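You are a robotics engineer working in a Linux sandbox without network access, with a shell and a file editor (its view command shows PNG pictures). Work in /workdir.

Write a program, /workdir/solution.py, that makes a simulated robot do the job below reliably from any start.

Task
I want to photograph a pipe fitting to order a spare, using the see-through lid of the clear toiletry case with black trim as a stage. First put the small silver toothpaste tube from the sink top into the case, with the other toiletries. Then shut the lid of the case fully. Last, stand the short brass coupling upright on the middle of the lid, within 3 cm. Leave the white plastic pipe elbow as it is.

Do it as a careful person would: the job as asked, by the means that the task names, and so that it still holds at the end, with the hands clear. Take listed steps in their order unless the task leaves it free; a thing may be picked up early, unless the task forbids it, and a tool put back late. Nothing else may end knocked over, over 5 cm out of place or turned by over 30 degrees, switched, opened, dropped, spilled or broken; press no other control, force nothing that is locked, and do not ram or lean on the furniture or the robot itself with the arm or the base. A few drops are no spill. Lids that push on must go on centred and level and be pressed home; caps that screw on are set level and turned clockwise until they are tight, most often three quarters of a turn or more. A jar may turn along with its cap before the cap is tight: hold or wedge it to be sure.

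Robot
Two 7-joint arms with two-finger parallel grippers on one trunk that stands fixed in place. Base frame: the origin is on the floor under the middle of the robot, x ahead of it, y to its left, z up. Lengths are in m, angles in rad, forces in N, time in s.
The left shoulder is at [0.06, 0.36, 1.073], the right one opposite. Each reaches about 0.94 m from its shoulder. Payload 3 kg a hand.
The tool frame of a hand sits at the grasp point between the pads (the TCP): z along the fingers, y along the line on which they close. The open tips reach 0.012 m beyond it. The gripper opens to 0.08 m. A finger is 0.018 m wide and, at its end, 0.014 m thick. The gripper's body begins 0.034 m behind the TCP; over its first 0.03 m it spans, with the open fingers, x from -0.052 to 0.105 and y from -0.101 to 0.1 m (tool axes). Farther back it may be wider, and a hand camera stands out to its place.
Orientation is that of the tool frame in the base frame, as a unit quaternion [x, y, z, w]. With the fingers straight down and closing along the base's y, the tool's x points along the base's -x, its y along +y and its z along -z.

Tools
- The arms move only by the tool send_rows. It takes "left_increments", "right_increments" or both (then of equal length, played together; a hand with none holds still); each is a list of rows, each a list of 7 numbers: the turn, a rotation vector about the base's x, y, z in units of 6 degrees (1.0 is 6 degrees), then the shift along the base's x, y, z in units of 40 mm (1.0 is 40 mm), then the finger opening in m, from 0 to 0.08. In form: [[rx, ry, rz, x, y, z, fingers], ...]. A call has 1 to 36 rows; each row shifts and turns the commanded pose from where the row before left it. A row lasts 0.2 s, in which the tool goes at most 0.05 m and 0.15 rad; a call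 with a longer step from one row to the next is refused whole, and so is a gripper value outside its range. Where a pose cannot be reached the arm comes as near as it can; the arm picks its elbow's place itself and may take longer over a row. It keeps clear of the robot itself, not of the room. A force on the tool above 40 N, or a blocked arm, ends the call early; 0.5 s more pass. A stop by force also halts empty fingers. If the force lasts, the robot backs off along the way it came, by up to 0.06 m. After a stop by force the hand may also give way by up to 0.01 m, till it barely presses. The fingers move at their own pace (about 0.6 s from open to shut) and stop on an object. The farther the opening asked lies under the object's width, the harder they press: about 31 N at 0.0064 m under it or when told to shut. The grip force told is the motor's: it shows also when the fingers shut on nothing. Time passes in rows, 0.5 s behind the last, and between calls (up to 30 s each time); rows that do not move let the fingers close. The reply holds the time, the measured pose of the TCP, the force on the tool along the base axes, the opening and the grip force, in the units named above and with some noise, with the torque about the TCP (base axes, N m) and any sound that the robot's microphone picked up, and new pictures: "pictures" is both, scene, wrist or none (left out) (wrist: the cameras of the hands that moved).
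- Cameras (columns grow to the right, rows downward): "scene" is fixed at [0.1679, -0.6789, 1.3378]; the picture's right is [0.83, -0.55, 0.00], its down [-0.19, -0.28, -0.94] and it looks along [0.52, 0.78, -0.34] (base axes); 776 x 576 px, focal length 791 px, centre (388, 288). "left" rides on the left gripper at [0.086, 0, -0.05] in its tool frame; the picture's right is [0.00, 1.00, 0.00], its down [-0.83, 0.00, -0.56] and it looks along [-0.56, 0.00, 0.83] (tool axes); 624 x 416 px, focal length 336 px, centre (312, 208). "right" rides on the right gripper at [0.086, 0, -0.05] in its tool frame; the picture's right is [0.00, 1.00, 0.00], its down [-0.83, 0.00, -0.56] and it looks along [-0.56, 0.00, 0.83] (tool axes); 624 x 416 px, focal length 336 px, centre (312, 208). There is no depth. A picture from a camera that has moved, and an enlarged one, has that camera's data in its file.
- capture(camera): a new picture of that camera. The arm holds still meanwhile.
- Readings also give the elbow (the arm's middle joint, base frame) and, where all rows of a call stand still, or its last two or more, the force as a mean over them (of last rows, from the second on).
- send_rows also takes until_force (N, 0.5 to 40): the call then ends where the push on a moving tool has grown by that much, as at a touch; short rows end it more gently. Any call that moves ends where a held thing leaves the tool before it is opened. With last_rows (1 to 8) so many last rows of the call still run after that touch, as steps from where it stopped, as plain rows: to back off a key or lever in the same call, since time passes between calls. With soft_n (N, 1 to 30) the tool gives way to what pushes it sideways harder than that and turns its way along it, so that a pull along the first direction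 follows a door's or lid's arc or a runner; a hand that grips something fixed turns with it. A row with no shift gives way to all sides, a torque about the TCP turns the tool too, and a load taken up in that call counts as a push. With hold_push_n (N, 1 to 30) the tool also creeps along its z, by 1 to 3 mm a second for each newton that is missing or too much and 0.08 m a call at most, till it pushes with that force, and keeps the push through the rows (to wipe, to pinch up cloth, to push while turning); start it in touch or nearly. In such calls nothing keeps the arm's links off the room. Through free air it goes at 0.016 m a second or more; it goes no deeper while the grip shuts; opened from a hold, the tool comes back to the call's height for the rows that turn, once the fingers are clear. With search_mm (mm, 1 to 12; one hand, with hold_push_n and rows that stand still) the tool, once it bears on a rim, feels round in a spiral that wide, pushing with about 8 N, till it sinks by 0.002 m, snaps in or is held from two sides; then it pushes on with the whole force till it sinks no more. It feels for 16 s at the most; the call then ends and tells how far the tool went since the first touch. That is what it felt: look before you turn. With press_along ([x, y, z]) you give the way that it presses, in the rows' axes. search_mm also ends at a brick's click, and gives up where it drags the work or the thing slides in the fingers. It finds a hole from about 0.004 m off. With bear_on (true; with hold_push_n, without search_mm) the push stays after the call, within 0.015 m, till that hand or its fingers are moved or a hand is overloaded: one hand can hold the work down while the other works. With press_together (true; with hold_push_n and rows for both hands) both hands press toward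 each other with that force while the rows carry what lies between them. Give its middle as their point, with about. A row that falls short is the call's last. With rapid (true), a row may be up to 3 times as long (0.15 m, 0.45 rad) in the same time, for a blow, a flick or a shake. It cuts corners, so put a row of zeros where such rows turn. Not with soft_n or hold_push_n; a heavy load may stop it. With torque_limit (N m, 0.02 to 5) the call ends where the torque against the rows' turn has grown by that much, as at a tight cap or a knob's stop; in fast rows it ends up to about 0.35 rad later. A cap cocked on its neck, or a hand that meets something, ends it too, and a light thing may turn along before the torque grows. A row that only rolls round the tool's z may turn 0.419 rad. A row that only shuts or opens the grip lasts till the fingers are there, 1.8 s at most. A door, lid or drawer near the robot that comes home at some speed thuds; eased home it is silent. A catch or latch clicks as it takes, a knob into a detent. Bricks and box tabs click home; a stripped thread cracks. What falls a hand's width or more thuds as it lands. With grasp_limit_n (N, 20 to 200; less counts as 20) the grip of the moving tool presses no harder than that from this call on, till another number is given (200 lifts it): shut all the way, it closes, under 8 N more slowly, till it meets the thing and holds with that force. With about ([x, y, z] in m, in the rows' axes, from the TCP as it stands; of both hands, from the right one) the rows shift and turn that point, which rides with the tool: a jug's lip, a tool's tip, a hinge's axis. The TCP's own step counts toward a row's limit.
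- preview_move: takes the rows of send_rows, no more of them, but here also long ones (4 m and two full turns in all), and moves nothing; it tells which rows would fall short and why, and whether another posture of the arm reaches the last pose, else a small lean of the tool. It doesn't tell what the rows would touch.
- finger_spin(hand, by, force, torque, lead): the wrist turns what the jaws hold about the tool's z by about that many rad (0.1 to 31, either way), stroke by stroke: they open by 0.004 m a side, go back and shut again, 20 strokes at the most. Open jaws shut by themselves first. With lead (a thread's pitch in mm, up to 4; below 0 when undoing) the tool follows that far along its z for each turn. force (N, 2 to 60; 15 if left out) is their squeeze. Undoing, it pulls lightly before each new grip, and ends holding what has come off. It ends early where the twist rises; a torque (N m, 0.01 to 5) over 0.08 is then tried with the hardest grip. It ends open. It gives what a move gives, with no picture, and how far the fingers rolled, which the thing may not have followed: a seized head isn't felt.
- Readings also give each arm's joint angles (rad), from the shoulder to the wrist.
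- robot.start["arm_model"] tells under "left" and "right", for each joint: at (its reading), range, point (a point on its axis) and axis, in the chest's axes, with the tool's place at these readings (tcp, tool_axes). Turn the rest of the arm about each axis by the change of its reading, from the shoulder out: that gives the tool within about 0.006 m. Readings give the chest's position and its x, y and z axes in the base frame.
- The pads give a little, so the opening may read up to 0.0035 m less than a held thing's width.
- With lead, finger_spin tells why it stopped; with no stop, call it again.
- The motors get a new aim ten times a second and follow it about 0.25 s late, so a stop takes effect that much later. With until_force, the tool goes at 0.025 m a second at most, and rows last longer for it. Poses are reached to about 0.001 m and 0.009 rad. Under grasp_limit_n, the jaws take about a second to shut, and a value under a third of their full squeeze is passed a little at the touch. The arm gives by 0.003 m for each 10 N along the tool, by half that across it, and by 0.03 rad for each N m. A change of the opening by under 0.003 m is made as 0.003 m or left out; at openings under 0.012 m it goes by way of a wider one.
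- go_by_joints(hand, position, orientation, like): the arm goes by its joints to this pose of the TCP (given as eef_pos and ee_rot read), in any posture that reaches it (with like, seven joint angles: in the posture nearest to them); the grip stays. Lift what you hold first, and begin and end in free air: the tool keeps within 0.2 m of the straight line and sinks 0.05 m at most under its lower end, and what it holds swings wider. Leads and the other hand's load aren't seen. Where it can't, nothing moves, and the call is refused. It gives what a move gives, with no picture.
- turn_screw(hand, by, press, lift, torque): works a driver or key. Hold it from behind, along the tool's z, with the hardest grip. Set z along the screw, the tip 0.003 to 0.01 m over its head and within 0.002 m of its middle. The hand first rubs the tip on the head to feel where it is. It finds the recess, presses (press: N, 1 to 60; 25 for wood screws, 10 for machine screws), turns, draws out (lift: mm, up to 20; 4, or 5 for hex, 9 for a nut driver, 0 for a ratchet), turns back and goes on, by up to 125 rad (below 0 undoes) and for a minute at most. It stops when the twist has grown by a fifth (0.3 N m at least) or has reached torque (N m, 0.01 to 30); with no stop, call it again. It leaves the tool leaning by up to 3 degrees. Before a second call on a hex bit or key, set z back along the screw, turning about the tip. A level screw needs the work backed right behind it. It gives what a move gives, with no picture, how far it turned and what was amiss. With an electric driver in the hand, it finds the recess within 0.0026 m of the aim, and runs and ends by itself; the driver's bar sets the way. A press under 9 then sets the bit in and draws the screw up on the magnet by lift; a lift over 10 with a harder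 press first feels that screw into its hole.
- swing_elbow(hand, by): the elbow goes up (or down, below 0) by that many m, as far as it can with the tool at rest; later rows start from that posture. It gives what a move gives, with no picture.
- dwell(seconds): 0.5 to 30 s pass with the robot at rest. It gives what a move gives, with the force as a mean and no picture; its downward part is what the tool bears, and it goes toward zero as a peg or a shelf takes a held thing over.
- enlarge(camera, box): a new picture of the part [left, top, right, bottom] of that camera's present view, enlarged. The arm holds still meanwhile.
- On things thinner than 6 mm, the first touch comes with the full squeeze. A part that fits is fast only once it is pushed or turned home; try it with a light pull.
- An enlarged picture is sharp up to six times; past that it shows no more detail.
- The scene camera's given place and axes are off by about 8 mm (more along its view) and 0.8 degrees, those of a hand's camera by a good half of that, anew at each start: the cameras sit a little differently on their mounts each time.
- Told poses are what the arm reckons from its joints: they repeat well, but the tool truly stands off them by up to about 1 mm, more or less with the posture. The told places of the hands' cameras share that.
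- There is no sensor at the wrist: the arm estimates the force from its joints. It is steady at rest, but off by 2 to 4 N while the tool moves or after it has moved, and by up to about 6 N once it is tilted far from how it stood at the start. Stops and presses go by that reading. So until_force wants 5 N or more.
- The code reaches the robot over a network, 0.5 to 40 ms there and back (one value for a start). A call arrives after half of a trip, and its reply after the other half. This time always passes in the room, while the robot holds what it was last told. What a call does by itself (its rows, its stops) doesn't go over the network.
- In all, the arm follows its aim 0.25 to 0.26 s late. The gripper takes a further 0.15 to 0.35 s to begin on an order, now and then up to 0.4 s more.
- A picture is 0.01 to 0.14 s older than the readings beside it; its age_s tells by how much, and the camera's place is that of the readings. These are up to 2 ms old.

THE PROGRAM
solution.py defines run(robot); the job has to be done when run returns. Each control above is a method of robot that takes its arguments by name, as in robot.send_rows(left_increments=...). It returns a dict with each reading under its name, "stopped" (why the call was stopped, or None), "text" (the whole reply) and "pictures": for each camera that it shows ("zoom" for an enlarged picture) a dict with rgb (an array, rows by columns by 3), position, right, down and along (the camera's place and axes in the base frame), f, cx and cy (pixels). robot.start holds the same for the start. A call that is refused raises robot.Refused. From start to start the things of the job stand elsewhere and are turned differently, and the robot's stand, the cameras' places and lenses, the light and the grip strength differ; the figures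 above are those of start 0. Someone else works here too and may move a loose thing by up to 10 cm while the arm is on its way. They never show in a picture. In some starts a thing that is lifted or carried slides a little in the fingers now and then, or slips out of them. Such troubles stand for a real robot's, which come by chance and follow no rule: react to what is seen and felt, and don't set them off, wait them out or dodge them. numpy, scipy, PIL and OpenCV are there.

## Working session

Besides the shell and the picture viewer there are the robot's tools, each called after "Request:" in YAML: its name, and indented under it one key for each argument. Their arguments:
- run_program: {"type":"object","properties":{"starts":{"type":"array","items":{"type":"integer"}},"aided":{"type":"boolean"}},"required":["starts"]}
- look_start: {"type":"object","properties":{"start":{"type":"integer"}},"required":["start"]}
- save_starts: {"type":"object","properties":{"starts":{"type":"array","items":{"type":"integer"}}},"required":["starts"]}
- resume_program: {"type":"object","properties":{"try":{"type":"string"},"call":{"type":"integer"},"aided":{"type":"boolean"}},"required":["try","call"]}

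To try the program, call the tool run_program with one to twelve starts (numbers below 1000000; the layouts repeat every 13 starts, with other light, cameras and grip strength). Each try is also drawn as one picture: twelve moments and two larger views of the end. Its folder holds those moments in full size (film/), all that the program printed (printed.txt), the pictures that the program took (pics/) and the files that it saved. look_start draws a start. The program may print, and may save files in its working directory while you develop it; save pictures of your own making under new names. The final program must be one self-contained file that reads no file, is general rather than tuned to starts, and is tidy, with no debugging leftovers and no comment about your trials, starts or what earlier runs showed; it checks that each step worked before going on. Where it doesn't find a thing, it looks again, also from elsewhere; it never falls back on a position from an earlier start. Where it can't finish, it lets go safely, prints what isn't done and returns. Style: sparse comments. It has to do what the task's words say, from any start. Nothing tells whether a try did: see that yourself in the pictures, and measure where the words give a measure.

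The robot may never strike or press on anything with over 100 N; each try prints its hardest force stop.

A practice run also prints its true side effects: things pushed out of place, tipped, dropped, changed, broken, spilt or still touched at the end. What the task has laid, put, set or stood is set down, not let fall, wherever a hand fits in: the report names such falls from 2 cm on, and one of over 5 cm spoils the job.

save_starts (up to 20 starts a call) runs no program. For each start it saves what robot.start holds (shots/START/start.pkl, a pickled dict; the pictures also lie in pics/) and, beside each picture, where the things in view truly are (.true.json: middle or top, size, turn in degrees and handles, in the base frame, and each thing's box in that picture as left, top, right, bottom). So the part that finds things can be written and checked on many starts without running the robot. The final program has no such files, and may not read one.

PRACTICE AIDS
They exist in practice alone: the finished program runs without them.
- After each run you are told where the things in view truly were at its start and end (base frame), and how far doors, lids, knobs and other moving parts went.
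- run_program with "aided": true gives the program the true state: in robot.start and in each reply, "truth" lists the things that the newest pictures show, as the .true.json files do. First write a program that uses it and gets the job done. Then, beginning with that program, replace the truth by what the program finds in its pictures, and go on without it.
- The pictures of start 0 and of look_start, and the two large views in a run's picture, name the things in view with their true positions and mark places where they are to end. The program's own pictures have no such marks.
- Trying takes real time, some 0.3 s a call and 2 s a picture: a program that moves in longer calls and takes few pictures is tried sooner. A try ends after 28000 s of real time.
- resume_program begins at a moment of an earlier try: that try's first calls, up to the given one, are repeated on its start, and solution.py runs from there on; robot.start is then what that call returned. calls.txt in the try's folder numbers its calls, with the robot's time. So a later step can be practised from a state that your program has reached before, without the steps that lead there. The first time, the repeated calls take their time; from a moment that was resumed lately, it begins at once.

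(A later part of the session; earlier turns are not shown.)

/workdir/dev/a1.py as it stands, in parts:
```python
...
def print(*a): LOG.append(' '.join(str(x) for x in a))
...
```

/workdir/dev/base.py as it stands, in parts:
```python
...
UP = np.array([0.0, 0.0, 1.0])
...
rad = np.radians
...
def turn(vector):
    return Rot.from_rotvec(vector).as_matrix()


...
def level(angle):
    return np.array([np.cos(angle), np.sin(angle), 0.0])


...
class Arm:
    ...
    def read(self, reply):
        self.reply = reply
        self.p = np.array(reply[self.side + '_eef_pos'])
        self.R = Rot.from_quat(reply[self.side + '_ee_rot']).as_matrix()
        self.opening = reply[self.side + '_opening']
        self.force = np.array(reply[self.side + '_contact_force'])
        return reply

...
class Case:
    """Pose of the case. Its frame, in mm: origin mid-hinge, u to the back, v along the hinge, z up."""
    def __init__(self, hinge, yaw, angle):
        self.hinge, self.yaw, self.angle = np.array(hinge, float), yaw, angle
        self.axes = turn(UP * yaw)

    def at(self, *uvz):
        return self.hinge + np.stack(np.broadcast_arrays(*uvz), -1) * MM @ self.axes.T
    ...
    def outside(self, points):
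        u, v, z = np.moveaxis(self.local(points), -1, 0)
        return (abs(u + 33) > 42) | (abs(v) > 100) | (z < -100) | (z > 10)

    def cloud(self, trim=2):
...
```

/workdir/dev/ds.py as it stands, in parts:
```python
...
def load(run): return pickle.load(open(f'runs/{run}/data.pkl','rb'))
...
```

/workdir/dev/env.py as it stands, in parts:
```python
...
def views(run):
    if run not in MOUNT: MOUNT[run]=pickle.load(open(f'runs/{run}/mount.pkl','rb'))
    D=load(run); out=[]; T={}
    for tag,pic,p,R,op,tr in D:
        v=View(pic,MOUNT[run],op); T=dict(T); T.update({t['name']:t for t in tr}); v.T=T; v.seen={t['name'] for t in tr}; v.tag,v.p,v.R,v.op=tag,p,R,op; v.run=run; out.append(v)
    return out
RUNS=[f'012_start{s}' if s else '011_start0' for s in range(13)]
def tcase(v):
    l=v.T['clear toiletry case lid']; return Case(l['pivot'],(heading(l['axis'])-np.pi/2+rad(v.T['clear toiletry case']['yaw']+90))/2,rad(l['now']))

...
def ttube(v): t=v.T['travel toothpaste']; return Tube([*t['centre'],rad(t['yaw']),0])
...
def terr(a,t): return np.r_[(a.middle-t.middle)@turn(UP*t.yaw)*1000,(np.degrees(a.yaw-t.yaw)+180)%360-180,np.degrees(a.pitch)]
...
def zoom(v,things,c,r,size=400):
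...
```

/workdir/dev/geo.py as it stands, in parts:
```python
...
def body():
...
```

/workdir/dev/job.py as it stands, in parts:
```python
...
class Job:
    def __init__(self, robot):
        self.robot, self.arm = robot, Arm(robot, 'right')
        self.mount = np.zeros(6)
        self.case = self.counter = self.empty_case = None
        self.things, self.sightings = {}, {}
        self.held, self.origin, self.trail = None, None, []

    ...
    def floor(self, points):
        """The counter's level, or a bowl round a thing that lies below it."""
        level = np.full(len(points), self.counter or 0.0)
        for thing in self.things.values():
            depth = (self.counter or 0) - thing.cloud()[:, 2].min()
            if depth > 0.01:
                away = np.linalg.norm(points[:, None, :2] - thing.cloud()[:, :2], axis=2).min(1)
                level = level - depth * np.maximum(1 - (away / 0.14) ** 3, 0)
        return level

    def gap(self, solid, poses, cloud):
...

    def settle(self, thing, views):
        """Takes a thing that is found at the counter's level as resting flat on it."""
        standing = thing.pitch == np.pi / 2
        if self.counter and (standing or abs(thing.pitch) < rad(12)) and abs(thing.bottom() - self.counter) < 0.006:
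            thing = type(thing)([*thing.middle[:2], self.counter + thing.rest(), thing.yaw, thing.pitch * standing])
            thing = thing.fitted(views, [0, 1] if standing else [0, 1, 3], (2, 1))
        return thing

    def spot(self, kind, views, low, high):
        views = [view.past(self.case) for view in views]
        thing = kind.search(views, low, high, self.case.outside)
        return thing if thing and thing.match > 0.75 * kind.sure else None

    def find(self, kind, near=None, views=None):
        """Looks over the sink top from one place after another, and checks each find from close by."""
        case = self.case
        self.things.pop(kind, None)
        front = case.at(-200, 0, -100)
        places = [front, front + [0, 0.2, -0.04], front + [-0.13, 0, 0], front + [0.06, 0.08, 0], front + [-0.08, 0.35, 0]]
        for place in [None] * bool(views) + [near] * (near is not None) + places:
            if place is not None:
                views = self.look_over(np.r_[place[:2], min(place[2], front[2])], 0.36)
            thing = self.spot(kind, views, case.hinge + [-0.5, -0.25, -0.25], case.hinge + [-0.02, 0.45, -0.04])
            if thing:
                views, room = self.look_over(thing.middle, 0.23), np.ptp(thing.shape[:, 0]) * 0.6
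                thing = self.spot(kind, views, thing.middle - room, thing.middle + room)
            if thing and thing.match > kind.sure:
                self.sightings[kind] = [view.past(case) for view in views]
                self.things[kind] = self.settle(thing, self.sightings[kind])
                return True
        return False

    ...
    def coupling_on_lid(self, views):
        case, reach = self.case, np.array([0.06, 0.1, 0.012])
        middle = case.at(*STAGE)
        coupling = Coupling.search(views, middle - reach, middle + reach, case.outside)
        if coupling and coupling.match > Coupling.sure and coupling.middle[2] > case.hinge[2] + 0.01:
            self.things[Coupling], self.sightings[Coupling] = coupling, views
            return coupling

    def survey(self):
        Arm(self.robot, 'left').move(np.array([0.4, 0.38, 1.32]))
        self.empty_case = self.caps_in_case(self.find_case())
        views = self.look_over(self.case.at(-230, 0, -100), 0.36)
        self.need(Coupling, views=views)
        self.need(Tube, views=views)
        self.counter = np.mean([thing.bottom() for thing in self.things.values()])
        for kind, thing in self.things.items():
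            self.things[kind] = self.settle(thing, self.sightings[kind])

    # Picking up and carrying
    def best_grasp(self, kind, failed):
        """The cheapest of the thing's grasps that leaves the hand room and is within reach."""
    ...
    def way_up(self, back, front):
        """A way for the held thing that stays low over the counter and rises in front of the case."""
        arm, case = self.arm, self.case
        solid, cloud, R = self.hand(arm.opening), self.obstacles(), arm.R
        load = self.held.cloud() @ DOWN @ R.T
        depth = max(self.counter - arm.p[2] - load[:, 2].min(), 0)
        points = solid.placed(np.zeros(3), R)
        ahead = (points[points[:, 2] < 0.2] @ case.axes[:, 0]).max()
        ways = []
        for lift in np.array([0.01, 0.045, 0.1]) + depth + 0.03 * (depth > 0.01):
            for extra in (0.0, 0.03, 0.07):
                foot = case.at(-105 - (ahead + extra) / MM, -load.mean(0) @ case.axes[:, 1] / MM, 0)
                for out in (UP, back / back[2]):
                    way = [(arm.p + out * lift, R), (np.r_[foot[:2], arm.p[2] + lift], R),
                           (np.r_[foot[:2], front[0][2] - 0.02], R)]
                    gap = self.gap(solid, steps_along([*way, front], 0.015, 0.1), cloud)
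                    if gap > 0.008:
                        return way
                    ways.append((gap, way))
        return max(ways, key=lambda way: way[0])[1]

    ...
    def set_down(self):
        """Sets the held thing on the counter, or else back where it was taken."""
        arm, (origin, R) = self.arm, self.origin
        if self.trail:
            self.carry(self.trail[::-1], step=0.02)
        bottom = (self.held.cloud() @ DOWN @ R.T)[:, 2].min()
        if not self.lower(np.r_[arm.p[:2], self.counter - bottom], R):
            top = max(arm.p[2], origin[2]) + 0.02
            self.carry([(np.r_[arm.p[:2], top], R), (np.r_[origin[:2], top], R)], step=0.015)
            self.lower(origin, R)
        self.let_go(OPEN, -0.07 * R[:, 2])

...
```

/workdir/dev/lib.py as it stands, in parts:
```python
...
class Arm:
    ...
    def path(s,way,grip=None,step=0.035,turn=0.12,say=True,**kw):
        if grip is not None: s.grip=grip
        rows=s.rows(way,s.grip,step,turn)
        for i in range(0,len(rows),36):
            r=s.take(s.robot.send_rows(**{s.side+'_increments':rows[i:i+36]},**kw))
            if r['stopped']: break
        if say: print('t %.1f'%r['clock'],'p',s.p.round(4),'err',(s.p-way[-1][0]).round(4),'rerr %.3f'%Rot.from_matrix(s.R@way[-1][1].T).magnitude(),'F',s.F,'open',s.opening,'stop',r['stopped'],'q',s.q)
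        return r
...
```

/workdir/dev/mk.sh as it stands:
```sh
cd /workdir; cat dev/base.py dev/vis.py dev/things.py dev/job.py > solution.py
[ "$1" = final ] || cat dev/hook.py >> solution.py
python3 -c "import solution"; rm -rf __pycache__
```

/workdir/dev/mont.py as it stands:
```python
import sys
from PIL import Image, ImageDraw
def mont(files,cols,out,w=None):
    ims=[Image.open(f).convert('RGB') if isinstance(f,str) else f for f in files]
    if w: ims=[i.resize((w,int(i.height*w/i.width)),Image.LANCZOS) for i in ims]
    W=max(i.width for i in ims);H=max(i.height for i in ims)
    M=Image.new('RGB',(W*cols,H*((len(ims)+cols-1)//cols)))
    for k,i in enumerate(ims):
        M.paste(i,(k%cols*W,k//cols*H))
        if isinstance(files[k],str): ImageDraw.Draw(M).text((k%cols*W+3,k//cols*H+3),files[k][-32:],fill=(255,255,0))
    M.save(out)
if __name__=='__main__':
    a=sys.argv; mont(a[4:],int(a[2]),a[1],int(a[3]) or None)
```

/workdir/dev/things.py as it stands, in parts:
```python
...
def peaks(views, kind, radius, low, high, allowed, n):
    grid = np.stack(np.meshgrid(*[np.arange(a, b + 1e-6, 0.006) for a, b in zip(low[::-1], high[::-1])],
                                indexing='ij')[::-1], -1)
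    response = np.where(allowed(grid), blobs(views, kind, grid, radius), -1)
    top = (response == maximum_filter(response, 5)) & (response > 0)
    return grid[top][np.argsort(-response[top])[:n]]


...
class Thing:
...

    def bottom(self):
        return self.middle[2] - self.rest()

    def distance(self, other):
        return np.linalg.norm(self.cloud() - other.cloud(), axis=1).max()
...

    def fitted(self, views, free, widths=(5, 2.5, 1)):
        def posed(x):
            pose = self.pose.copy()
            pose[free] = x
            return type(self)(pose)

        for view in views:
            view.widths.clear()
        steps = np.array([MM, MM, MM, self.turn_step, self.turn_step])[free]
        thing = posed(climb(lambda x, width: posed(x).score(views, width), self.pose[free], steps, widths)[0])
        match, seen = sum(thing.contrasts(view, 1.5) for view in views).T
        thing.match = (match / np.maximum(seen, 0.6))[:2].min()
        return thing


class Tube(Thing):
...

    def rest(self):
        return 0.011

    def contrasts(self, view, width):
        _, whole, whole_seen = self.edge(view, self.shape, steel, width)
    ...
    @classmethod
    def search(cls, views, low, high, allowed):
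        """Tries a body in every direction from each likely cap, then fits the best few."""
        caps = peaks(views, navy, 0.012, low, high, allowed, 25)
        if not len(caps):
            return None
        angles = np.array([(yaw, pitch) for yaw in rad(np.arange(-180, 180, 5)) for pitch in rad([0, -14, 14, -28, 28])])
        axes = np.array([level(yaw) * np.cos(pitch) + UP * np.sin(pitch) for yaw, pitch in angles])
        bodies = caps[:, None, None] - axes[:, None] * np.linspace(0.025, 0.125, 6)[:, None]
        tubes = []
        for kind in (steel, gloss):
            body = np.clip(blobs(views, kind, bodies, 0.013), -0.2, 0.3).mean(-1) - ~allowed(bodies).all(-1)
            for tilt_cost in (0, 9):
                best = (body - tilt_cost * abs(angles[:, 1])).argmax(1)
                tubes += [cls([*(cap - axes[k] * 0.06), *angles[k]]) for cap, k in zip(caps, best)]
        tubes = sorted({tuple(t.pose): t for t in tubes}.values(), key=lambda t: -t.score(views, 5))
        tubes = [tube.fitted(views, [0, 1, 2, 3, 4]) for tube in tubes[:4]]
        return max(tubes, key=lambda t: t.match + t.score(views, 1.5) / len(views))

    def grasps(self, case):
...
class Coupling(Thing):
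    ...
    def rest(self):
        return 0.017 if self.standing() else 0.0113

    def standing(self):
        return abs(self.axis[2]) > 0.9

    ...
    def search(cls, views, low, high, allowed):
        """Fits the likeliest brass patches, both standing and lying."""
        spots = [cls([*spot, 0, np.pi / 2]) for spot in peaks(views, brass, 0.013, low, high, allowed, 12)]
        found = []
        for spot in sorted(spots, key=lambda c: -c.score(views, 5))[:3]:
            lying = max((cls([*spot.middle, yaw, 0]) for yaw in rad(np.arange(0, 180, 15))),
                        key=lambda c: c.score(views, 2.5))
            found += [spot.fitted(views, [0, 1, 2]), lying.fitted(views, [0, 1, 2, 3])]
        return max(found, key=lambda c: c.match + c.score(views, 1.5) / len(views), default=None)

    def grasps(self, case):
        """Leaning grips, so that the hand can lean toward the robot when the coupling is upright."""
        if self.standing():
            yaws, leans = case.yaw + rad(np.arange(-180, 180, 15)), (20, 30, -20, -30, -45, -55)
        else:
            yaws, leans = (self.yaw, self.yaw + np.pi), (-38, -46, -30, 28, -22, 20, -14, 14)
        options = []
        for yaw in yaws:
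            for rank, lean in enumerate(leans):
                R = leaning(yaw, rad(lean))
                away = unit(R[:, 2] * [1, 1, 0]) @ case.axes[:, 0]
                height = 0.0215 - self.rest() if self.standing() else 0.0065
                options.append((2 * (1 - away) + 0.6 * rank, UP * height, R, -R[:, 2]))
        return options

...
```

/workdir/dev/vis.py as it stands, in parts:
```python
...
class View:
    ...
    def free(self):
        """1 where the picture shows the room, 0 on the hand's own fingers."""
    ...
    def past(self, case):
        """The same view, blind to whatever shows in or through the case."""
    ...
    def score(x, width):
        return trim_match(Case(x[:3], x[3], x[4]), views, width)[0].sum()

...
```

```bash
cd /workdir && cut -c1-230 runs/016_start11/log.txt | grep -v '^      pic [0-9]* $' | grep -v 'case_views\|look_over' | awk 'NR>8'
```

```text
 36.7 close_on<pick            [0.4893 0.0184 0.9008] t15 y-25 F[-1.  0.  0.] op 0.0459 toothpaste [0.485, -0.02, 0.855] -27.0 0 
      still_there -> False: Tube [ 0.539  -0.0049  0.8561] [-25.  -0.] m0.35 ERR [54.  15.1  1.1]
 38.3 close_on<pick            [0.4892 0.018  0.962 ] t15 y-25 F[-1. -1. -3.] op 0.0459  
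      close_on -> moved: 
      find -> True: Tube [ 0.4848 -0.0194  0.8561] [-27.   0.] m0.38 ERR [-0.2  0.6  1.1]
 52.8 close_on<pick            [0.4362 0.0057 0.962 ] t15 y-27 F[ 1. -0. -0.] op 0.0459  
      still_there -> True: Tube [ 0.4849 -0.0198  0.8561] [-27.   0.] m0.37 ERR [-0.1  0.2  1.1]
 56.1 close_on<pick            [0.4362 0.0057 0.9021] t15 y-27 F[-0.  0.  1.] op 0.0459  
      still_there -> True: Tube [ 0.4842 -0.0195  0.8561] [-27.   0.] m0.38 ERR [-0.8  0.5  1.1]
 58.6 close_on<pick            [0.4359 0.0058 0.8615] t15 y-27 F[-1.  0.  1.] op 0.0459  
 60.2 close_on<pick            [0.4359 0.0058 0.8615] t15 y-27 F[-1.  0.  1.] op 0.0261 toothpaste [0.485, -0.019, 0.855] -27.0 0 
      close_on -> held: Tube [ 0.4842 -0.0195  0.8561] [-27.   0.] m0.38 ERR [-0.8 -0.5  1.1]
 63.2 bring<pack_tube          [0.5299 0.0166 0.871 ] t15 y-27 F[-1. -1.  0.] op 0.0252 INHAND [-11.   1.  -8.] exp -27 0 toothpaste [0.571, -0.004, 0.855] -27.0 0 
      has_slid -> True: held [ 51.4   0.  -19.2] m0.00
 64.2 lower<set_down           [0.5297 0.0166 0.871 ] t15 y-27 F[-1. -2.  1.] op 0.0252 INHAND [-11.   1.  -8.] exp -27 0  stopped in row 2 (right hand): the force on the tool changed by as much as was asked; the commanded 
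 65.2 lower<set_down           [0.5297 0.0167 0.871 ] t15 y-27 F[-1. -2. -0.] op 0.0252 INHAND [-11.   0.  -8.] exp -27 0  stopped in row 3 (right hand): the force on the tool changed by as much as was asked; the commanded 
 66.2 lower<set_down           [0.5297 0.0168 0.8709] t15 y-27 F[-1. -2.  0.] op 0.0252 INHAND [-11.   0.  -8.] exp -27 0  stopped in row 2 (right hand): the force on the tool changed by as much as was asked; the commanded 
 67.1 let_go<set_down          [0.5297 0.0168 0.8709] t15 y-27 F[-1. -2.  0.] op 0.0462 INHAND [-11.   0.  -8.] exp -27 0  
 68.6 let_go<set_down          [0.5139 0.0244 0.9383] t15 y-27 F[-0. -1. -1.] op 0.0462  
      find_case -> : case [0.743  0.0293 0.9585] 12.8 92.0 m0.54 ERR [-1.   0.3  1.5] -0.3
      tube_is_in -> False: 
      find -> True: Tube [ 0.5712 -0.004   0.8561] [-27.  -0.] m0.32 ERR [0.2 0.  1.1]
 88.8 close_on<pick            [0.5221 0.022  0.9614] t15 y-27 F[ 1. -2.  0.] op 0.0459  
      still_there -> True: Tube [ 0.5709 -0.0043  0.8561] [-27.  -0.] m0.33 ERR [-0.1 -0.3  1.1]
 91.9 close_on<pick            [0.5214 0.0209 0.9019] t15 y-27 F[1. 0. 1.] op 0.0459  
      still_there -> True: Tube [ 0.57   -0.0041  0.8561] [-26.  -0.] m0.35 ERR [-1.  -0.1  1.1]
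 94.3 close_on<pick            [0.5219 0.0209 0.8615] t15 y-27 F[ 0. -0.  2.] op 0.0459  
 96.0 close_on<pick            [0.5218 0.021  0.8611] t15 y-27 F[ 0. -1.  2.] op 0.0261  
      close_on -> held: 
 97.3 bring<pack_tube          [0.5303 0.0165 0.8714] t15 y-27 F[-1.  1.  0.] op 0.0261 INHAND [ 0. -1. -1.] exp -27 0 toothpaste [0.579, -0.009, 0.866] -27.0 0 
      has_slid -> False: held [ 51.3   0.  -18.6] m0.00
103.6 bring<pack_tube          [ 0.6489 -0.0389  1.0457] t44 y117 F[-2.  0. -1.] op 0.0261 INHAND [ 1.  0. -1.] exp 100 51 toothpaste [0.644, 0.01, 1.019] 100.0 51 
      has_slid -> False: 
      case_unmoved -> True: 
105.0 bring<pack_tube          [ 0.6881 -0.0279  1.0455] t44 y117 F[-3. -1. -1.] op 0.0261 INHAND [ 1.  0. -1.] exp 101 51 toothpaste [0.683, 0.021, 1.019] 101.0 51 
108.3 pack_tube                [ 0.7176 -0.0221  0.9859] t44 y117 F[-2. -0.  0.] op 0.0261 INHAND [ 1. -0. -2.] exp 101 51 toothpaste [0.713, 0.027, 0.959] 101.0 51 
109.7 let_go<pack_tube         [ 0.7177 -0.0219  0.9858] t44 y117 F[-2.  1.  1.] op 0.033 INHAND [  4.  16. -33.] exp 101 50 toothpaste [0.723, 0.026, 0.925] 101.0 0 | lid 92.4 [0.744, 0.029, 0.957] 
111.0 let_go<pack_tube         [ 0.6835 -0.0304  1.0301] t44 y117 F[-0. -1. -1.] op 0.033  
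      find_case -> : case [0.7435 0.0297 0.9575] 13.0 92.3 m0.53 ERR [-0.5  0.7  0.5] -0.1
      tube_is_in -> True: 
119.4 swing_lid<shut_lid       [0.7305 0.022  1.0985] t22 y103 F[-3. -1.  0.] op 0.0351  
      case_unmoved -> True: 
122.2 swing_lid<shut_lid       [0.7385 0.0231 1.0457] t22 y103 F[-1.  1.  1.] op 0.0351  
123.7 swing_lid<shut_lid       [0.7382 0.0232 1.0465] t22 y103 F[ 1. -1.  3.] op 0.0177 case [0.715, 0.002, 0.908] -77.0 0 | lid 91.7 [0.744, 0.029, 0.957] 
129.0 swing_lid<shut_lid       [0.6706 0.009  1.009 ] t48 y103 F[-2. -1.  4.] op 0.0156 toothpaste [0.725, 0.028, 0.925] 101.0 0 | case [0.717, 0.004, 0.908] -77.0 0 | lid 36.6 [0.745, 0.031, 0.957] 
130.5 swing_lid<shut_lid       [0.6708 0.009  1.0089] t48 y103 F[-1.  1. -0.] op 0.0306 toothpaste [0.724, 0.028, 0.925] 101.0 0 | case [0.716, 0.004, 0.907] -77.0 0 
131.6 swing_lid<shut_lid       [0.649  0.0037 1.0214] t48 y103 F[ 0. -1. -1.] op 0.0306  
133.1 press_lid<shut_lid       [0.6612 0.0059 1.0336] t20 y103 F[-1. -0.  0.] op 0.0  
      case_unmoved -> True: case [0.7435 0.0297 0.9575] 13.0 38.0 m0.00 ERR [-1.5 -1.3  0.5] 1.4
136.5 press_lid<shut_lid       [0.6535 0.0036 0.9727] t20 y103 F[-1.  0.  0.] op 0.0 toothpaste [0.727, 0.029, 0.925] 101.0 0 | case [0.719, 0.005, 0.907] -77.0 0 | lid 2.6 [0.747, 0.032, 0.957] 
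137.4 press_lid<shut_lid       [0.6548 0.0037 0.9713] t20 y103 F[-2.  0.  4.] op 0.0 case [0.719, 0.005, 0.908] -77.0 0 | lid 2.2 [0.748, 0.032, 0.957] 
138.3 press_lid<shut_lid       [0.6543 0.0035 0.9705] t20 y103 F[-1. -3.  6.] op 0.0 lid 1.9 [0.748, 0.032, 0.957] 
139.2 press_lid<shut_lid       [0.6554 0.0044 0.9681] t20 y103 F[-5. -3.  8.] op 0.0 toothpaste [0.728, 0.03, 0.925] 101.0 0 | case [0.72, 0.005, 0.907] -77.0 0 | lid 0.4 [0.749, 0.033, 0.957] heard: click
140.3 press_lid<shut_lid       [0.6399 0.0011 1.0061] t20 y103 F[ 0. -0. -1.] op 0.0 toothpaste [0.729, 0.03, 0.925] 101.0 0 | lid -0.0 [0.749, 0.033, 0.957] 
      find_case -> : case [0.7478 0.0333 0.9576] 13.0 0.0 m0.42 ERR [-1.2  0.3  0.6] 0.0
151.1 close_on<pick            [ 0.5644 -0.0013  0.9245] t55 y193 F[-1. -0.  1.] op 0.0459  
      still_there -> True: Coupling [0.6452 0.0177 0.8621] [ 0. 90.] m0.72 ERR [0.2 0.7 1.1]
154.3 close_on<pick            [0.6135 0.0101 0.8892] t55 y193 F[-3. -1.  1.] op 0.0459  
      still_there -> True: Coupling [0.6454 0.0177 0.8621] [ 0. 90.] m0.74 ERR [0.4 0.7 1.1]
156.5 close_on<pick            [0.646  0.0181 0.8674] t55 y193 F[-4. -0. -1.] op 0.0459  
158.1 close_on<pick            [0.6458 0.0182 0.8672] t55 y193 F[-4. -0. -0.] op 0.0219 coupling [0.645, 0.018, 0.861] -98.0 0 
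      close_on -> held: Coupling [0.6454 0.0177 0.8621] [ 0. 90.] m0.74 ERR [ 0.4 -0.3  1.1]
159.4 bring<stand_coupling     [0.6311 0.0065 0.8773] t55 y193 F[-1.  2. -1.] op 0.0219 INHAND [ 1.  0. -0.] exp 103 0 coupling [0.63, 0.006, 0.871] -99.0 0 
      has_slid -> True: held [-1.2  0.   1.1] m0.85
161.2 lower<set_down           [0.631  0.0067 0.867 ] t55 y193 F[-2. -1.  1.] op 0.0219 INHAND [ 7.  0. -4.] exp 103 0 coupling [0.63, 0.006, 0.861] -98.0 0 stopped in row 6 (right hand): the force on the tool changed by as much a
162.2 lower<set_down           [0.6309 0.0067 0.867 ] t55 y193 F[-2. -1.  1.] op 0.0219 INHAND [ 7.  0. -4.] exp 103 0  stopped in row 3 (right hand): the force on the tool changed by as much as was asked; the commanded 
163.2 lower<set_down           [0.631  0.0067 0.867 ] t55 y193 F[-1. -1.  1.] op 0.0219 INHAND [ 7.  0. -4.] exp 103 0  stopped in row 2 (right hand): the force on the tool changed by as much as was asked; the commanded 
164.3 let_go<set_down          [0.631  0.0067 0.867 ] t55 y193 F[-1. -1.  1.] op 0.0459 INHAND [ 7.  0. -4.] exp 103 0  
165.8 let_go<set_down          [ 0.5751 -0.0068  0.9074] t55 y193 F[-2. -1. -1.] op 0.0459  
      find_case -> : case [0.7481 0.0335 0.9571] 13.1 -0.0 m0.41 ERR [-0.9  0.5  0.1] -0.0
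      coupling_on_lid -> : 
      find -> True: Coupling [0.6297 0.007  0.8621] [ 0. 90.] m0.74 ERR [-0.3  1.   1.1]
185.3 close_on<pick            [ 0.5807 -0.0038  0.9535] t30 y13 F[-0. -1. -0.] op 0.0459  
      still_there -> True: Coupling [0.6294 0.0068 0.8621] [ 0. 90.] m0.76 ERR [-0.6  0.8  1.1]
188.5 close_on<pick            [0.6103 0.0022 0.9016] t30 y13 F[-2. -1.  3.] op 0.0459  
      still_there -> True: Coupling [0.6292 0.0067 0.8621] [ 0. 90.] m0.78 ERR [-0.8  0.7  1.1]
190.9 close_on<pick            [0.629  0.0066 0.866 ] t30 y13 F[-2.  1.  2.] op 0.0459  
192.5 close_on<pick            [0.629  0.0066 0.866 ] t30 y13 F[-2.  1.  2.] op 0.0222 coupling [0.63, 0.007, 0.861] -98.0 0 
      close_on -> held: Coupling [0.6292 0.0067 0.8621] [ 0. 90.] m0.78 ERR [-0.8 -0.3  1.1]
193.7 bring<stand_coupling     [0.6254 0.0052 0.8763] t30 y13 F[-1.  1. -1.] op 0.0222 INHAND [-0. -0. -1.] exp -122 0 coupling [0.626, 0.005, 0.871] -98.0 0 
      has_slid -> False: held [ 1.8  0.  -8.1] m0.87
195.4 bring<stand_coupling     [0.6279 0.0044 1.0167] t30 y13 F[-0.  1.  0.] op 0.0219 INHAND [-4.  1.  4.] exp 25 0 coupling [0.628, 0.005, 1.012] -98.0 0 
      has_slid -> False: held [ 1.4  0.  -7.9] m0.87
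      case_unmoved -> True: 
197.4 bring<stand_coupling     [0.7097 0.0253 1.0139] t30 y13 F[-1. -1. -0.] op 0.0219 INHAND [-3.  0.  3.] exp 171 0 coupling [0.711, 0.026, 1.009] -98.0 0 
199.2 lower<stand_coupling     [0.7105 0.0252 1.0002] t30 y13 F[-1.  0.  4.] op 0.0219 INHAND [-3. -0.  4.] exp 80 0 coupling [0.711, 0.025, 0.996] -98.0 0 
200.7 let_go<stand_coupling    [0.7104 0.0252 1.0003] t30 y13 F[-0.  1. -0.] op 0.0459 INHAND [-3.  1.  4.] exp 80 0 coupling [0.711, 0.026, 0.996] -98.0 0 
202.2 let_go<stand_coupling    [0.6761 0.0165 1.0573] t30 y13 F[ 1. -0. -1.] op 0.0459  
      find_case -> : case [0.7476 0.0332 0.9575] 12.9 0.3 m0.41 ERR [-1.4  0.2  0.5] 0.3
      coupling_on_lid -> : Coupling [0.7104 0.0263 0.9969] [ 0. 90.] m0.82 ERR [-0.6  0.3  0.9]
207.9 stand_clear              [ 0.6437 -0.0446  1.1946] t5 y70 F[-1.  1. -0.] op 0.0801  
```

```bash
cd /workdir && cat dev/ds.py; cat > dev/t13.py <<'E'
exec(open('dev/env.py').read())
V=views('016_start8')
ims=[]
for i in (4,5,8,9):
    v=V[i]; t=ttube(v); f=Tube([0.6421,0.0443,0.8447,rad(-64),rad(12)])
    ims.append(zoom(v,[t,f],t.middle,110 if i<8 else 150,450))
mont(ims,2).save('/tmp/a.png')
E
python3 dev/t13.py
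```

```text
import pickle,numpy as np,sys
from PIL import Image,ImageDraw
from mont import mont
def load(run): return pickle.load(open(f'runs/{run}/data.pkl','rb'))
def im(rgb,txt=''):
    i=Image.fromarray(np.ascontiguousarray(rgb[::-1,::-1])); ImageDraw.Draw(i).text((3,3),txt,fill=(0,255,0)); return i
def thing(tr,name):
    for t in tr:
        if t['name']==name: return tTraceback (most recent call last):
  File "/workdir/dev/t13.py", line 7, in <module>
    mont(ims,2).save('/tmp/a.png')
    ~~~~^^^^^^^
TypeError: mont() missing 1 required positional argument: 'out'
```

```bash
cd /workdir && cat dev/mont.py; sed -i "s|mont(ims,2).save('/tmp/a.png')|mont(ims,2,'/tmp/a.png')|" dev/t13.py; python3 dev/t13.py
```

```text
import sys
from PIL import Image, ImageDraw
def mont(files,cols,out,w=None):
    ims=[Image.open(f).convert('RGB') if isinstance(f,str) else f for f in files]
    if w: ims=[i.resize((w,int(i.height*w/i.width)),Image.LANCZOS) for i in ims]
    W=max(i.width for i in ims);H=max(i.height for i in ims)
    M=Image.new('RGB',(W*cols,H*((len(ims)+cols-1)//cols)))
    for k,i in enumerate(ims):
        M.paste(i,(k%cols*W,k//cols*H))
        if isinstance(files[k],str): ImageDraw.Draw(M).text((k%cols*W+3,k//cols*H+3),files[k][-32:],fill=(255,255,0))
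    M.save(out)
if __name__=='__main__':
    a=sys.argv; mont(a[4:],int(a[2]),a[1],int(a[3]) or None)
```

View /tmp/a.png

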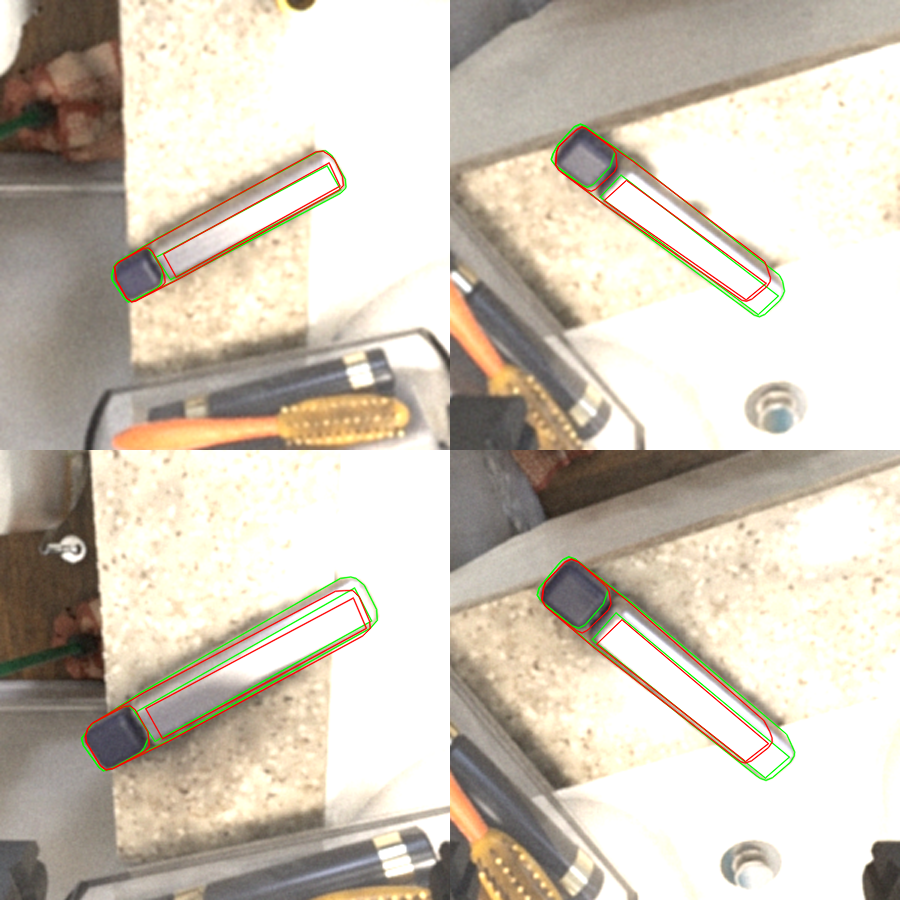

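```bash
cd /workdir && cat dev/t12.py; ls runs | tr '\n' ' '; python3 - <<'E'
import sys
sys.path.insert(0,'dev')
from ds import *
for r in ['012_start8','014_start3','015_start21','016_start3']:
    print(r,[ (i,d[0]) for i,d in enumerate(load(r))][:14])
E
```

```text
exec(open('dev/env.py').read())
for run in RUNS+['015_start21','015_start14','015_start8']:
    V=views(run); case=tcase(V[0]); S=[V[0],V[2]] if run in RUNS else V[:2]; P=[v.past(case) for v in S]
    lo,hi=case.hinge + [-0.5, -0.25, -0.25], case.hinge + [-0.02, 0.45, -0.04]; t=time.time()
    a=Tube.search(P,lo,hi,case.outside); c=Coupling.search(P,lo,hi,case.outside)
    print(run,'%.2f'%a.match,terr(a,ttube(V[0])),'%.2f'%c.match,(c.middle-tcoup(V[0]).middle)*1000,c.standing(),'%.1fs'%(time.time()-t))
002_start0 003_start0 004_start0 005_start7 006_start7 007_start7 008_start8 009_start8 010_start0 010_start1 010_start2 011_start0 012_start1 012_start10 012_start11 012_start12 012_start2 012_start3 012_start4 012_start5 012_start6 012_start7 012_start8 012_start9 013_start3 014_start3 015_start10 015_start14 015_start16 015_start21 015_start23 015_start24 015_start3 015_start8 016_start11 016_start3 016_start8 012_start8 [(0, 'survey'), (1, 'survey'), (2, 'survey'), (3, 'above'), (4, 'lifted'), (5, 'pre'), (6, 'case'), (7, 'case'), (8, 'overlid'), (9, 'overbar'), (10, 'shut'), (11, 'shut'), (12, 'above'), (13, 'lifted')]
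014_start3 [(0, 'overview<find_case'), (1, 'overview<find_case'), (2, 'case_views<survey'), (3, 'case_views<survey'), (4, 'still_there<pick'), (5, 'still_there<pick'), (6, 'find<carry'), (7, 'find<carry'), (8, 'still_there<pick'), (9, 'still_there<pick'), (10, 'pack_tube'), (11, 'case_views<find_case'), (12, 'case_views<find_case'), (13, 'swing_lid<shut_lid')]
015_start21 [(0, 'overview<find_case'), (1, 'overview<find_case'), (2, 'case_views<survey'), (3, 'case_views<survey'), (4, 'still_there<pick'), (5, 'still_there<pick'), (6, 'pick<pack_tube'), (7, 'pack_tube'), (8, 'pack_tube'), (9, 'case_views<find_case'), (10, 'case_views<find_case'), (11, 'swing_lid<shut_lid'), (12, 'press_lid<shut_lid'), (13, 'case_views<find_case')]
016_start3 [(0, 'look_over<search_for_case'), (1, 'look_over<search_for_case'), (2, 'case_views<find_case'), (3, 'case_views<find_case'), (4, 'look_over<survey'), (5, 'look_over<survey'), (6, 'look_over<find'), (7, 'look_over<find'), (8, 'look_over<find'), (9, 'look_over<find'), (10, 'still_there<close_on'), (11, 'still_there<close_on'), (12, 'bring<pack_tube'), (13, 'bring<pack_tube')]
```

```bash
cd /workdir && cat > dev/t14.py <<'E'
exec(open('dev/env.py').read())
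sets=[(r,(0,2)) for r in RUNS]+[(r,(0,1)) for r in ['015_start21','015_start14','015_start8']]+[(r,p) for r in ['016_start3','016_start8','016_start11'] for p in ((4,5),(8,9))]
for run,idx in sets:
    V=views(run); case=tcase(V[0]); P=[V[i].past(case) for i in idx]
    lo,hi=case.hinge + [-0.5, -0.25, -0.25], case.hinge + [-0.02, 0.45, -0.04]; t=time.time()
    a=Tube.search(P,lo,hi,case.outside); cap=a.middle+0.06*a.axis
    f=Tube([*(cap-0.06*level(a.yaw))[:2],0.855,a.yaw,0]).fitted(P,[0,1,3])
    sc=lambda t:t.score(P,1.5)/2
    print(run,'%.2f %.2f'%(a.match,sc(a)),terr(a,ttube(V[idx[0]])),'capz %.1f'%((cap[2]-0.855)*1000),'| %.2f %.2f'%(f.match,sc(f)),terr(f,ttube(V[idx[0]])))
E
python3 dev/t14.py
```

```text
011_start0 0.51 0.59 [ 0.9 -0.   0.9 -0.5 -0.2] capz 0.7 | 0.50 0.58 [ 1.   0.1  0.  -0.4  0. ]
012_start1 0.46 0.56 [-0.6  1.4  2.8  0.1 -2.4] capz 0.3 | 0.46 0.56 [-0.5  1.   0.   0.3  0. ]
012_start2 0.46 0.58 [-1.6  1.   4.6 -0.  -1.1] capz 3.5 | 0.44 0.57 [-1.1  0.   0.   0.2  0. ]
012_start3 0.39 0.57 [ 0.8 -1.4 -5.2  0.9  2. ] capz -3.1 | 0.37 0.56 [-0.4  0.6  0.  -0.1  0. ]
012_start4 0.45 0.56 [-1.1  0.9  2.8  0.1  1.6] capz 4.5 | 0.42 0.55 [-1.8  0.9  0.  -0.6  0. ]
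012_start5 0.40 0.54 [-1.2 -0.2 -0.1 -0.2 -0.3] capz -0.3 | 0.40 0.54 [-1.2 -0.2  0.  -0.2  0. ]
012_start6 0.50 0.63 [ 0.3 -0.1 -0.7  0.7  1.2] capz 0.5 | 0.50 0.62 [0.3 0.1 0.  0.2 0. ]
012_start7 0.53 0.52 [-1.6  1.1  2.2 -0.5  3.9] capz 6.3 | 0.52 0.50 [-1.6  1.4  0.  -0.   0. ]
012_start8 0.43 0.51 [  2.9  10.1 -22.6 -10.5  21.8] capz -0.3 | 0.40 0.47 [-1.9  0.   0.  -0.2  0. ]
012_start9 0.48 0.61 [ 0.2  1.3 -2.8 -1.6  2.8] capz 0.2 | 0.51 0.58 [ 0.1  0.5  0.  -0.9  0. ]
012_start10 0.43 0.56 [-1.7  0.4  1.4 -1.3  6.2] capz 7.8 | 0.46 0.56 [ 0.6  0.5  0.  -0.7  0. ]
012_start11 0.38 0.56 [-1.6  1.  -1.1 -1.   2.7] capz 1.7 | 0.39 0.54 [-0.7  0.7  0.  -0.3  0. ]
012_start12 0.42 0.58 [-0.6 -0.6 -1.9  1.7  3.2] capz 1.5 | 0.42 0.58 [-0.4  0.2  0.   0.3  0. ]
015_start21 0.42 0.52 [ 0.6  0.9 -2.2 -2.2  5.2] capz 3.2 | 0.42 0.50 [ 0.5 -0.1  0.  -0.   0. ]
015_start14 0.40 0.54 [-0.1 -1.2  2.5  1.2  2.3] capz 5.0 | 0.39 0.52 [ 0.2 -1.5  0.   1.1  0. ]
015_start8 0.41 0.47 [-1.6  1.3 -2.2 -2.6  5.9] capz 4.0 | 0.41 0.45 [-1.6  0.3  0.  -0.2  0. ]
016_start3 0.37 0.55 [-1.2 -1.6 -5.   3.1  7.5] capz 2.9 | 0.40 0.58 [-0.6  0.3  0.   0.5  0. ]
016_start3 0.41 0.55 [-0.1 -0.5 -1.5  0.9  0.9] capz -0.6 | 0.41 0.54 [-0.2  0.1  0.   0.6  0. ]
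016_start8 0.42 0.49 [-0.6  4.5 -9.8 -6.1 13.2] capz 3.9 | 0.39 0.46 [-1.5  0.1  0.  -0.2  0. ]
016_start8 0.42 0.48 [-2.   2.3 -4.8 -2.1  6.7] capz 2.2 | 0.41 0.46 [-0.9  0.8  0.  -0.2  0. ]
016_start11 0.34 0.52 [-0.9  1.2 -1.1 -0.2  0.3] capz -0.9 | 0.34 0.52 [-0.9  0.8  0.  -0.   0. ]
016_start11 0.33 0.49 [ 0.1  0.9 -0.4 -0.   0. ] capz -0.4 | 0.33 0.49 [0.1 0.7 0.  0.  0. ]
```

```bash
cd /workdir && python3 - <<'E'
import re
def sub(f,a,b,n=1):
    s=open(f).read(); assert s.count(a)>=1,(f,a); 
    if n==1: assert s.count(a)==1,(f,a,s.count(a))
    open(f,'w').write(s.replace(a,b))
sub('dev/base.py',"        self.axes = turn(UP * yaw)\n","        self.axes = turn(UP * yaw)\n        self.counter = self.hinge[2] - 0.113\n")
T='dev/things.py'
sub(T,'''    def bottom(self):
        return self.middle[2] - self.rest()

''','')
sub(T,'''    def fitted(self, views, free''','''    def merit(self, views):
        return self.match + self.score(views, 1.5) / len(views)

    def fitted(self, views, free''')
sub(T,'''    def rest(self):
        return 0.011

''','')
sub(T,'''    def search(cls, views, low, high, allowed):
        """Tries a body in every direction from each likely cap, then fits the best few."""
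        caps = peaks(views, navy, 0.012, low, high, allowed, 25)''','''    def search(cls, views, low, high, case):
        """Tries a body in every direction from each likely cap and fits the best few, flat on the counter if that suits."""
        caps = peaks(views, navy, 0.012, low, high, case.outside, 25)''')
sub(T,"- ~allowed(bodies).all(-1)","- ~case.outside(bodies).all(-1)")
sub(T,'''        tubes = [tube.fitted(views, [0, 1, 2, 3, 4]) for tube in tubes[:4]]
        return max(tubes, key=lambda t: t.match + t.score(views, 1.5) / len(views))
''','''        free = max((tube.fitted(views, [0, 1, 2, 3, 4]) for tube in tubes[:4]), key=lambda t: t.merit(views))
        middle = free.middle + 0.06 * (free.axis - level(free.yaw))
        flat = cls([*middle[:2], case.counter + 0.011, free.yaw, 0]).fitted(views, [0, 1, 3])
        return flat if flat.merit(views) > free.merit(views) - 0.15 else free
''')
sub(T,'''    def rest(self):
        return 0.017 if self.standing() else 0.0113

''','')
sub(T,'''    def search(cls, views, low, high, allowed):
        """Fits the likeliest''','''    def search(cls, views, low, high, case):
        """Fits the likeliest''')
sub(T,"peaks(views, brass, 0.013, low, high, allowed, 12)","peaks(views, brass, 0.013, low, high, case.outside, 12)")
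sub(T,"key=lambda c: c.match + c.score(views, 1.5) / len(views), default=None)","key=lambda c: c.merit(views), default=None)")
sub(T,"height = 0.0215 - self.rest() if self.standing() else 0.0065","height = 0.0045 if self.standing() else 0.0065")
J='dev/job.py'
sub(J,"self.case = self.counter = self.empty_case = None","self.case = self.empty_case = None")
sub(J,'''        level = np.full(len(points), self.counter or 0.0)
        for thing in self.things.values():
            depth = (self.counter or 0) - thing.cloud()[:, 2].min()
            if depth > 0.01:
                away = np.linalg.norm(points[:, None, :2] - thing.cloud()[:, :2], axis=2).min(1)
                level = level - depth * np.maximum(1 - (away / 0.14) ** 3, 0)
        return level
''','''        height = self.case.counter
        for thing in self.things.values():
            depth = self.case.counter - thing.cloud()[:, 2].min()
            if depth > 0.01:
                away = np.linalg.norm(points[:, None, :2] - thing.cloud()[:, :2], axis=2).min(1)
                height = height - depth * np.maximum(1 - (away / 0.14) ** 3, 0)
        return height
''')
s=open(J).read(); i=s.index('    def settle('); j=s.index('    def spot('); open(J,'w').write(s[:i]+s[j:])
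sub(J,"kind.search(views, low, high, self.case.outside)","kind.search(views, low, high, self.case)")
sub(J,'''                self.sightings[kind] = [view.past(case) for view in views]
                self.things[kind] = self.settle(thing, self.sightings[kind])
''','''                self.things[kind], self.sightings[kind] = thing, [view.past(case) for view in views]
''')
sub(J,"middle + reach, case.outside)","middle + reach, case)")
sub(J,'''        self.counter = np.mean([thing.bottom() for thing in self.things.values()])
        for kind, thing in self.things.items():
            self.things[kind] = self.settle(thing, self.sightings[kind])
''','')
sub(J,"depth = max(self.counter - arm","depth = max(case.counter - arm")
sub(J,"np.r_[arm.p[:2], self.counter - bottom]","np.r_[arm.p[:2], self.case.counter - bottom]")
E
grep -n "self.counter\|rest()\|bottom()" dev/job.py dev/things.py; sh dev/mk.sh
```

```text
(no output)
```

```bash
cd /workdir && cat > dev/t15.py <<'E'
import sys,time;sys.path.insert(0,'dev')
exec(open('dev/base.py').read()+open('dev/vis.py').read()+open('dev/things.py').read()+open('dev/job.py').read())
np.set_printoptions(precision=3,suppress=True,linewidth=200)
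class FA:
    def reaches(s,w): return True
def mk(things,angle):
    j=Job.__new__(Job); j.arm=FA(); j.case=Case([0.744,-0.021,0.957],rad(13),rad(angle)); j.things=things; j.held=None; return j
def dist(a,b): return np.linalg.norm(a[:,None,:2]-b[None,:,:2],axis=2).min()
rng=np.random.default_rng(int(sys.argv[1])); n=0; bad=[0,0]
while n<int(sys.argv[2]):
    t=Tube([rng.uniform(0.40,0.66),rng.uniform(-0.11,-0.01),0.855,rng.uniform(-np.pi,np.pi),0])
    c=Coupling([rng.uniform(0.38,0.67),rng.uniform(-0.11,-0.015),0.861,0,np.pi/2])
    j=mk({Tube:t,Coupling:c},92.3); body=j.case.cloud(); body=body[body[:,2]<0.9]
    if dist(t.cloud(),body)<0.005 or dist(c.cloud(),body)<0.005 or dist(t.cloud(),c.cloud())<0.005 or not j.case.outside(t.cloud()).all(): continue
    n+=1
    g=j.best_grasp(Tube,[])
    if g is None: bad[0]+=1; print('tube',t.middle,np.degrees(t.yaw).round(),'coup',c.middle,'dcase %.0f dcoup %.0f'%(1000*dist(t.cloud(),body),1000*dist(t.cloud(),c.cloud())))
    j=mk({Coupling:c},0); g=j.best_grasp(Coupling,[])
    if g is None: bad[1]+=1; print('coup',c.middle,'dcase %.0f'%(1000*dist(c.cloud(),body)))
print(n,bad)
E
(time python3 dev/t15.py 0 150) > /tmp/o0 2>&1 & (python3 dev/t15.py 1 150) > /tmp/o1 2>&1; wait; cat /tmp/o0 /tmp/o1
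```

```text
tube [ 0.549 -0.078  0.855] 34.0 coup [ 0.478 -0.073  0.861] dcase 54 dcoup 19
tube [ 0.575 -0.09   0.855] 159.0 coup [ 0.486 -0.1    0.861] dcase 37 dcoup 17
tube [ 0.463 -0.021  0.855] -99.0 coup [ 0.416 -0.083  0.861] dcase 162 dcoup 13
tube [ 0.637 -0.106  0.855] 116.0 coup [ 0.5   -0.031  0.861] dcase 25 dcoup 82
tube [ 0.608 -0.078  0.855] 107.0 coup [ 0.445 -0.076  0.861] dcase 51 dcoup 130
tube [ 0.643 -0.066  0.855] 98.0 coup [ 0.525 -0.093  0.861] dcase 13 dcoup 96
tube [ 0.652 -0.103  0.855] 101.0 coup [ 0.518 -0.098  0.861] dcase 16 dcoup 106
tube [ 0.623 -0.063  0.855] 119.0 coup [ 0.532 -0.019  0.861] dcase 19 dcoup 35
tube [ 0.432 -0.048  0.855] -82.0 coup [ 0.492 -0.093  0.861] dcase 215 dcoup 28
tube [ 0.613 -0.02   0.855] -99.0 coup [ 0.389 -0.093  0.861] dcase 12 dcoup 189
tube [ 0.61  -0.019  0.855] 91.0 coup [ 0.524 -0.03   0.861] dcase 26 dcoup 62
tube [ 0.617 -0.034  0.855] -92.0 coup [ 0.387 -0.047  0.861] dcase 18 dcoup 204
tube [ 0.621 -0.081  0.855] -84.0 coup [ 0.394 -0.085  0.861] dcase 35 dcoup 201
150 [13, 0]

real	0m51.928s
user	0m51.488s
sys	0m0.079s
tube [ 0.604 -0.08   0.855] 97.0 coup [ 0.532 -0.096  0.861] dcase 52 dcoup 49
tube [ 0.651 -0.07   0.855] -74.0 coup [ 0.626 -0.098  0.861] dcase 9 dcoup 8
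tube [ 0.617 -0.105  0.855] 118.0 coup [ 0.616 -0.022  0.861] dcase 41 dcoup 14
tube [ 0.632 -0.068  0.855] -85.0 coup [ 0.386 -0.083  0.861] dcase 21 dcoup 222
tube [ 0.54  -0.021  0.855] 84.0 coup [ 0.498 -0.064  0.861] dcase 88 dcoup 13
tube [ 0.602 -0.086  0.855] -74.0 coup [ 0.658 -0.076  0.861] dcase 60 dcoup 32
tube [ 0.624 -0.067  0.855] -82.0 coup [ 0.48  -0.016  0.861] dcase 32 dcoup 111
tube [ 0.649 -0.102  0.855] -67.0 coup [ 0.589 -0.107  0.861] dcase 14 dcoup 33
tube [ 0.434 -0.043  0.855] 56.0 coup [ 0.382 -0.061  0.861] dcase 169 dcoup 9
tube [ 0.474 -0.015  0.855] 56.0 coup [ 0.486 -0.061  0.861] dcase 124 dcoup 11
tube [ 0.632 -0.102  0.855] 128.0 coup [ 0.471 -0.09   0.861] dcase 16 dcoup 100
tube [ 0.545 -0.078  0.855] 174.0 coup [ 0.492 -0.026  0.861] dcase 57 dcoup 22
tube [ 0.615 -0.015  0.855] 117.0 coup [ 0.511 -0.031  0.861] dcase 18 dcoup 76
150 [13, 0]
```

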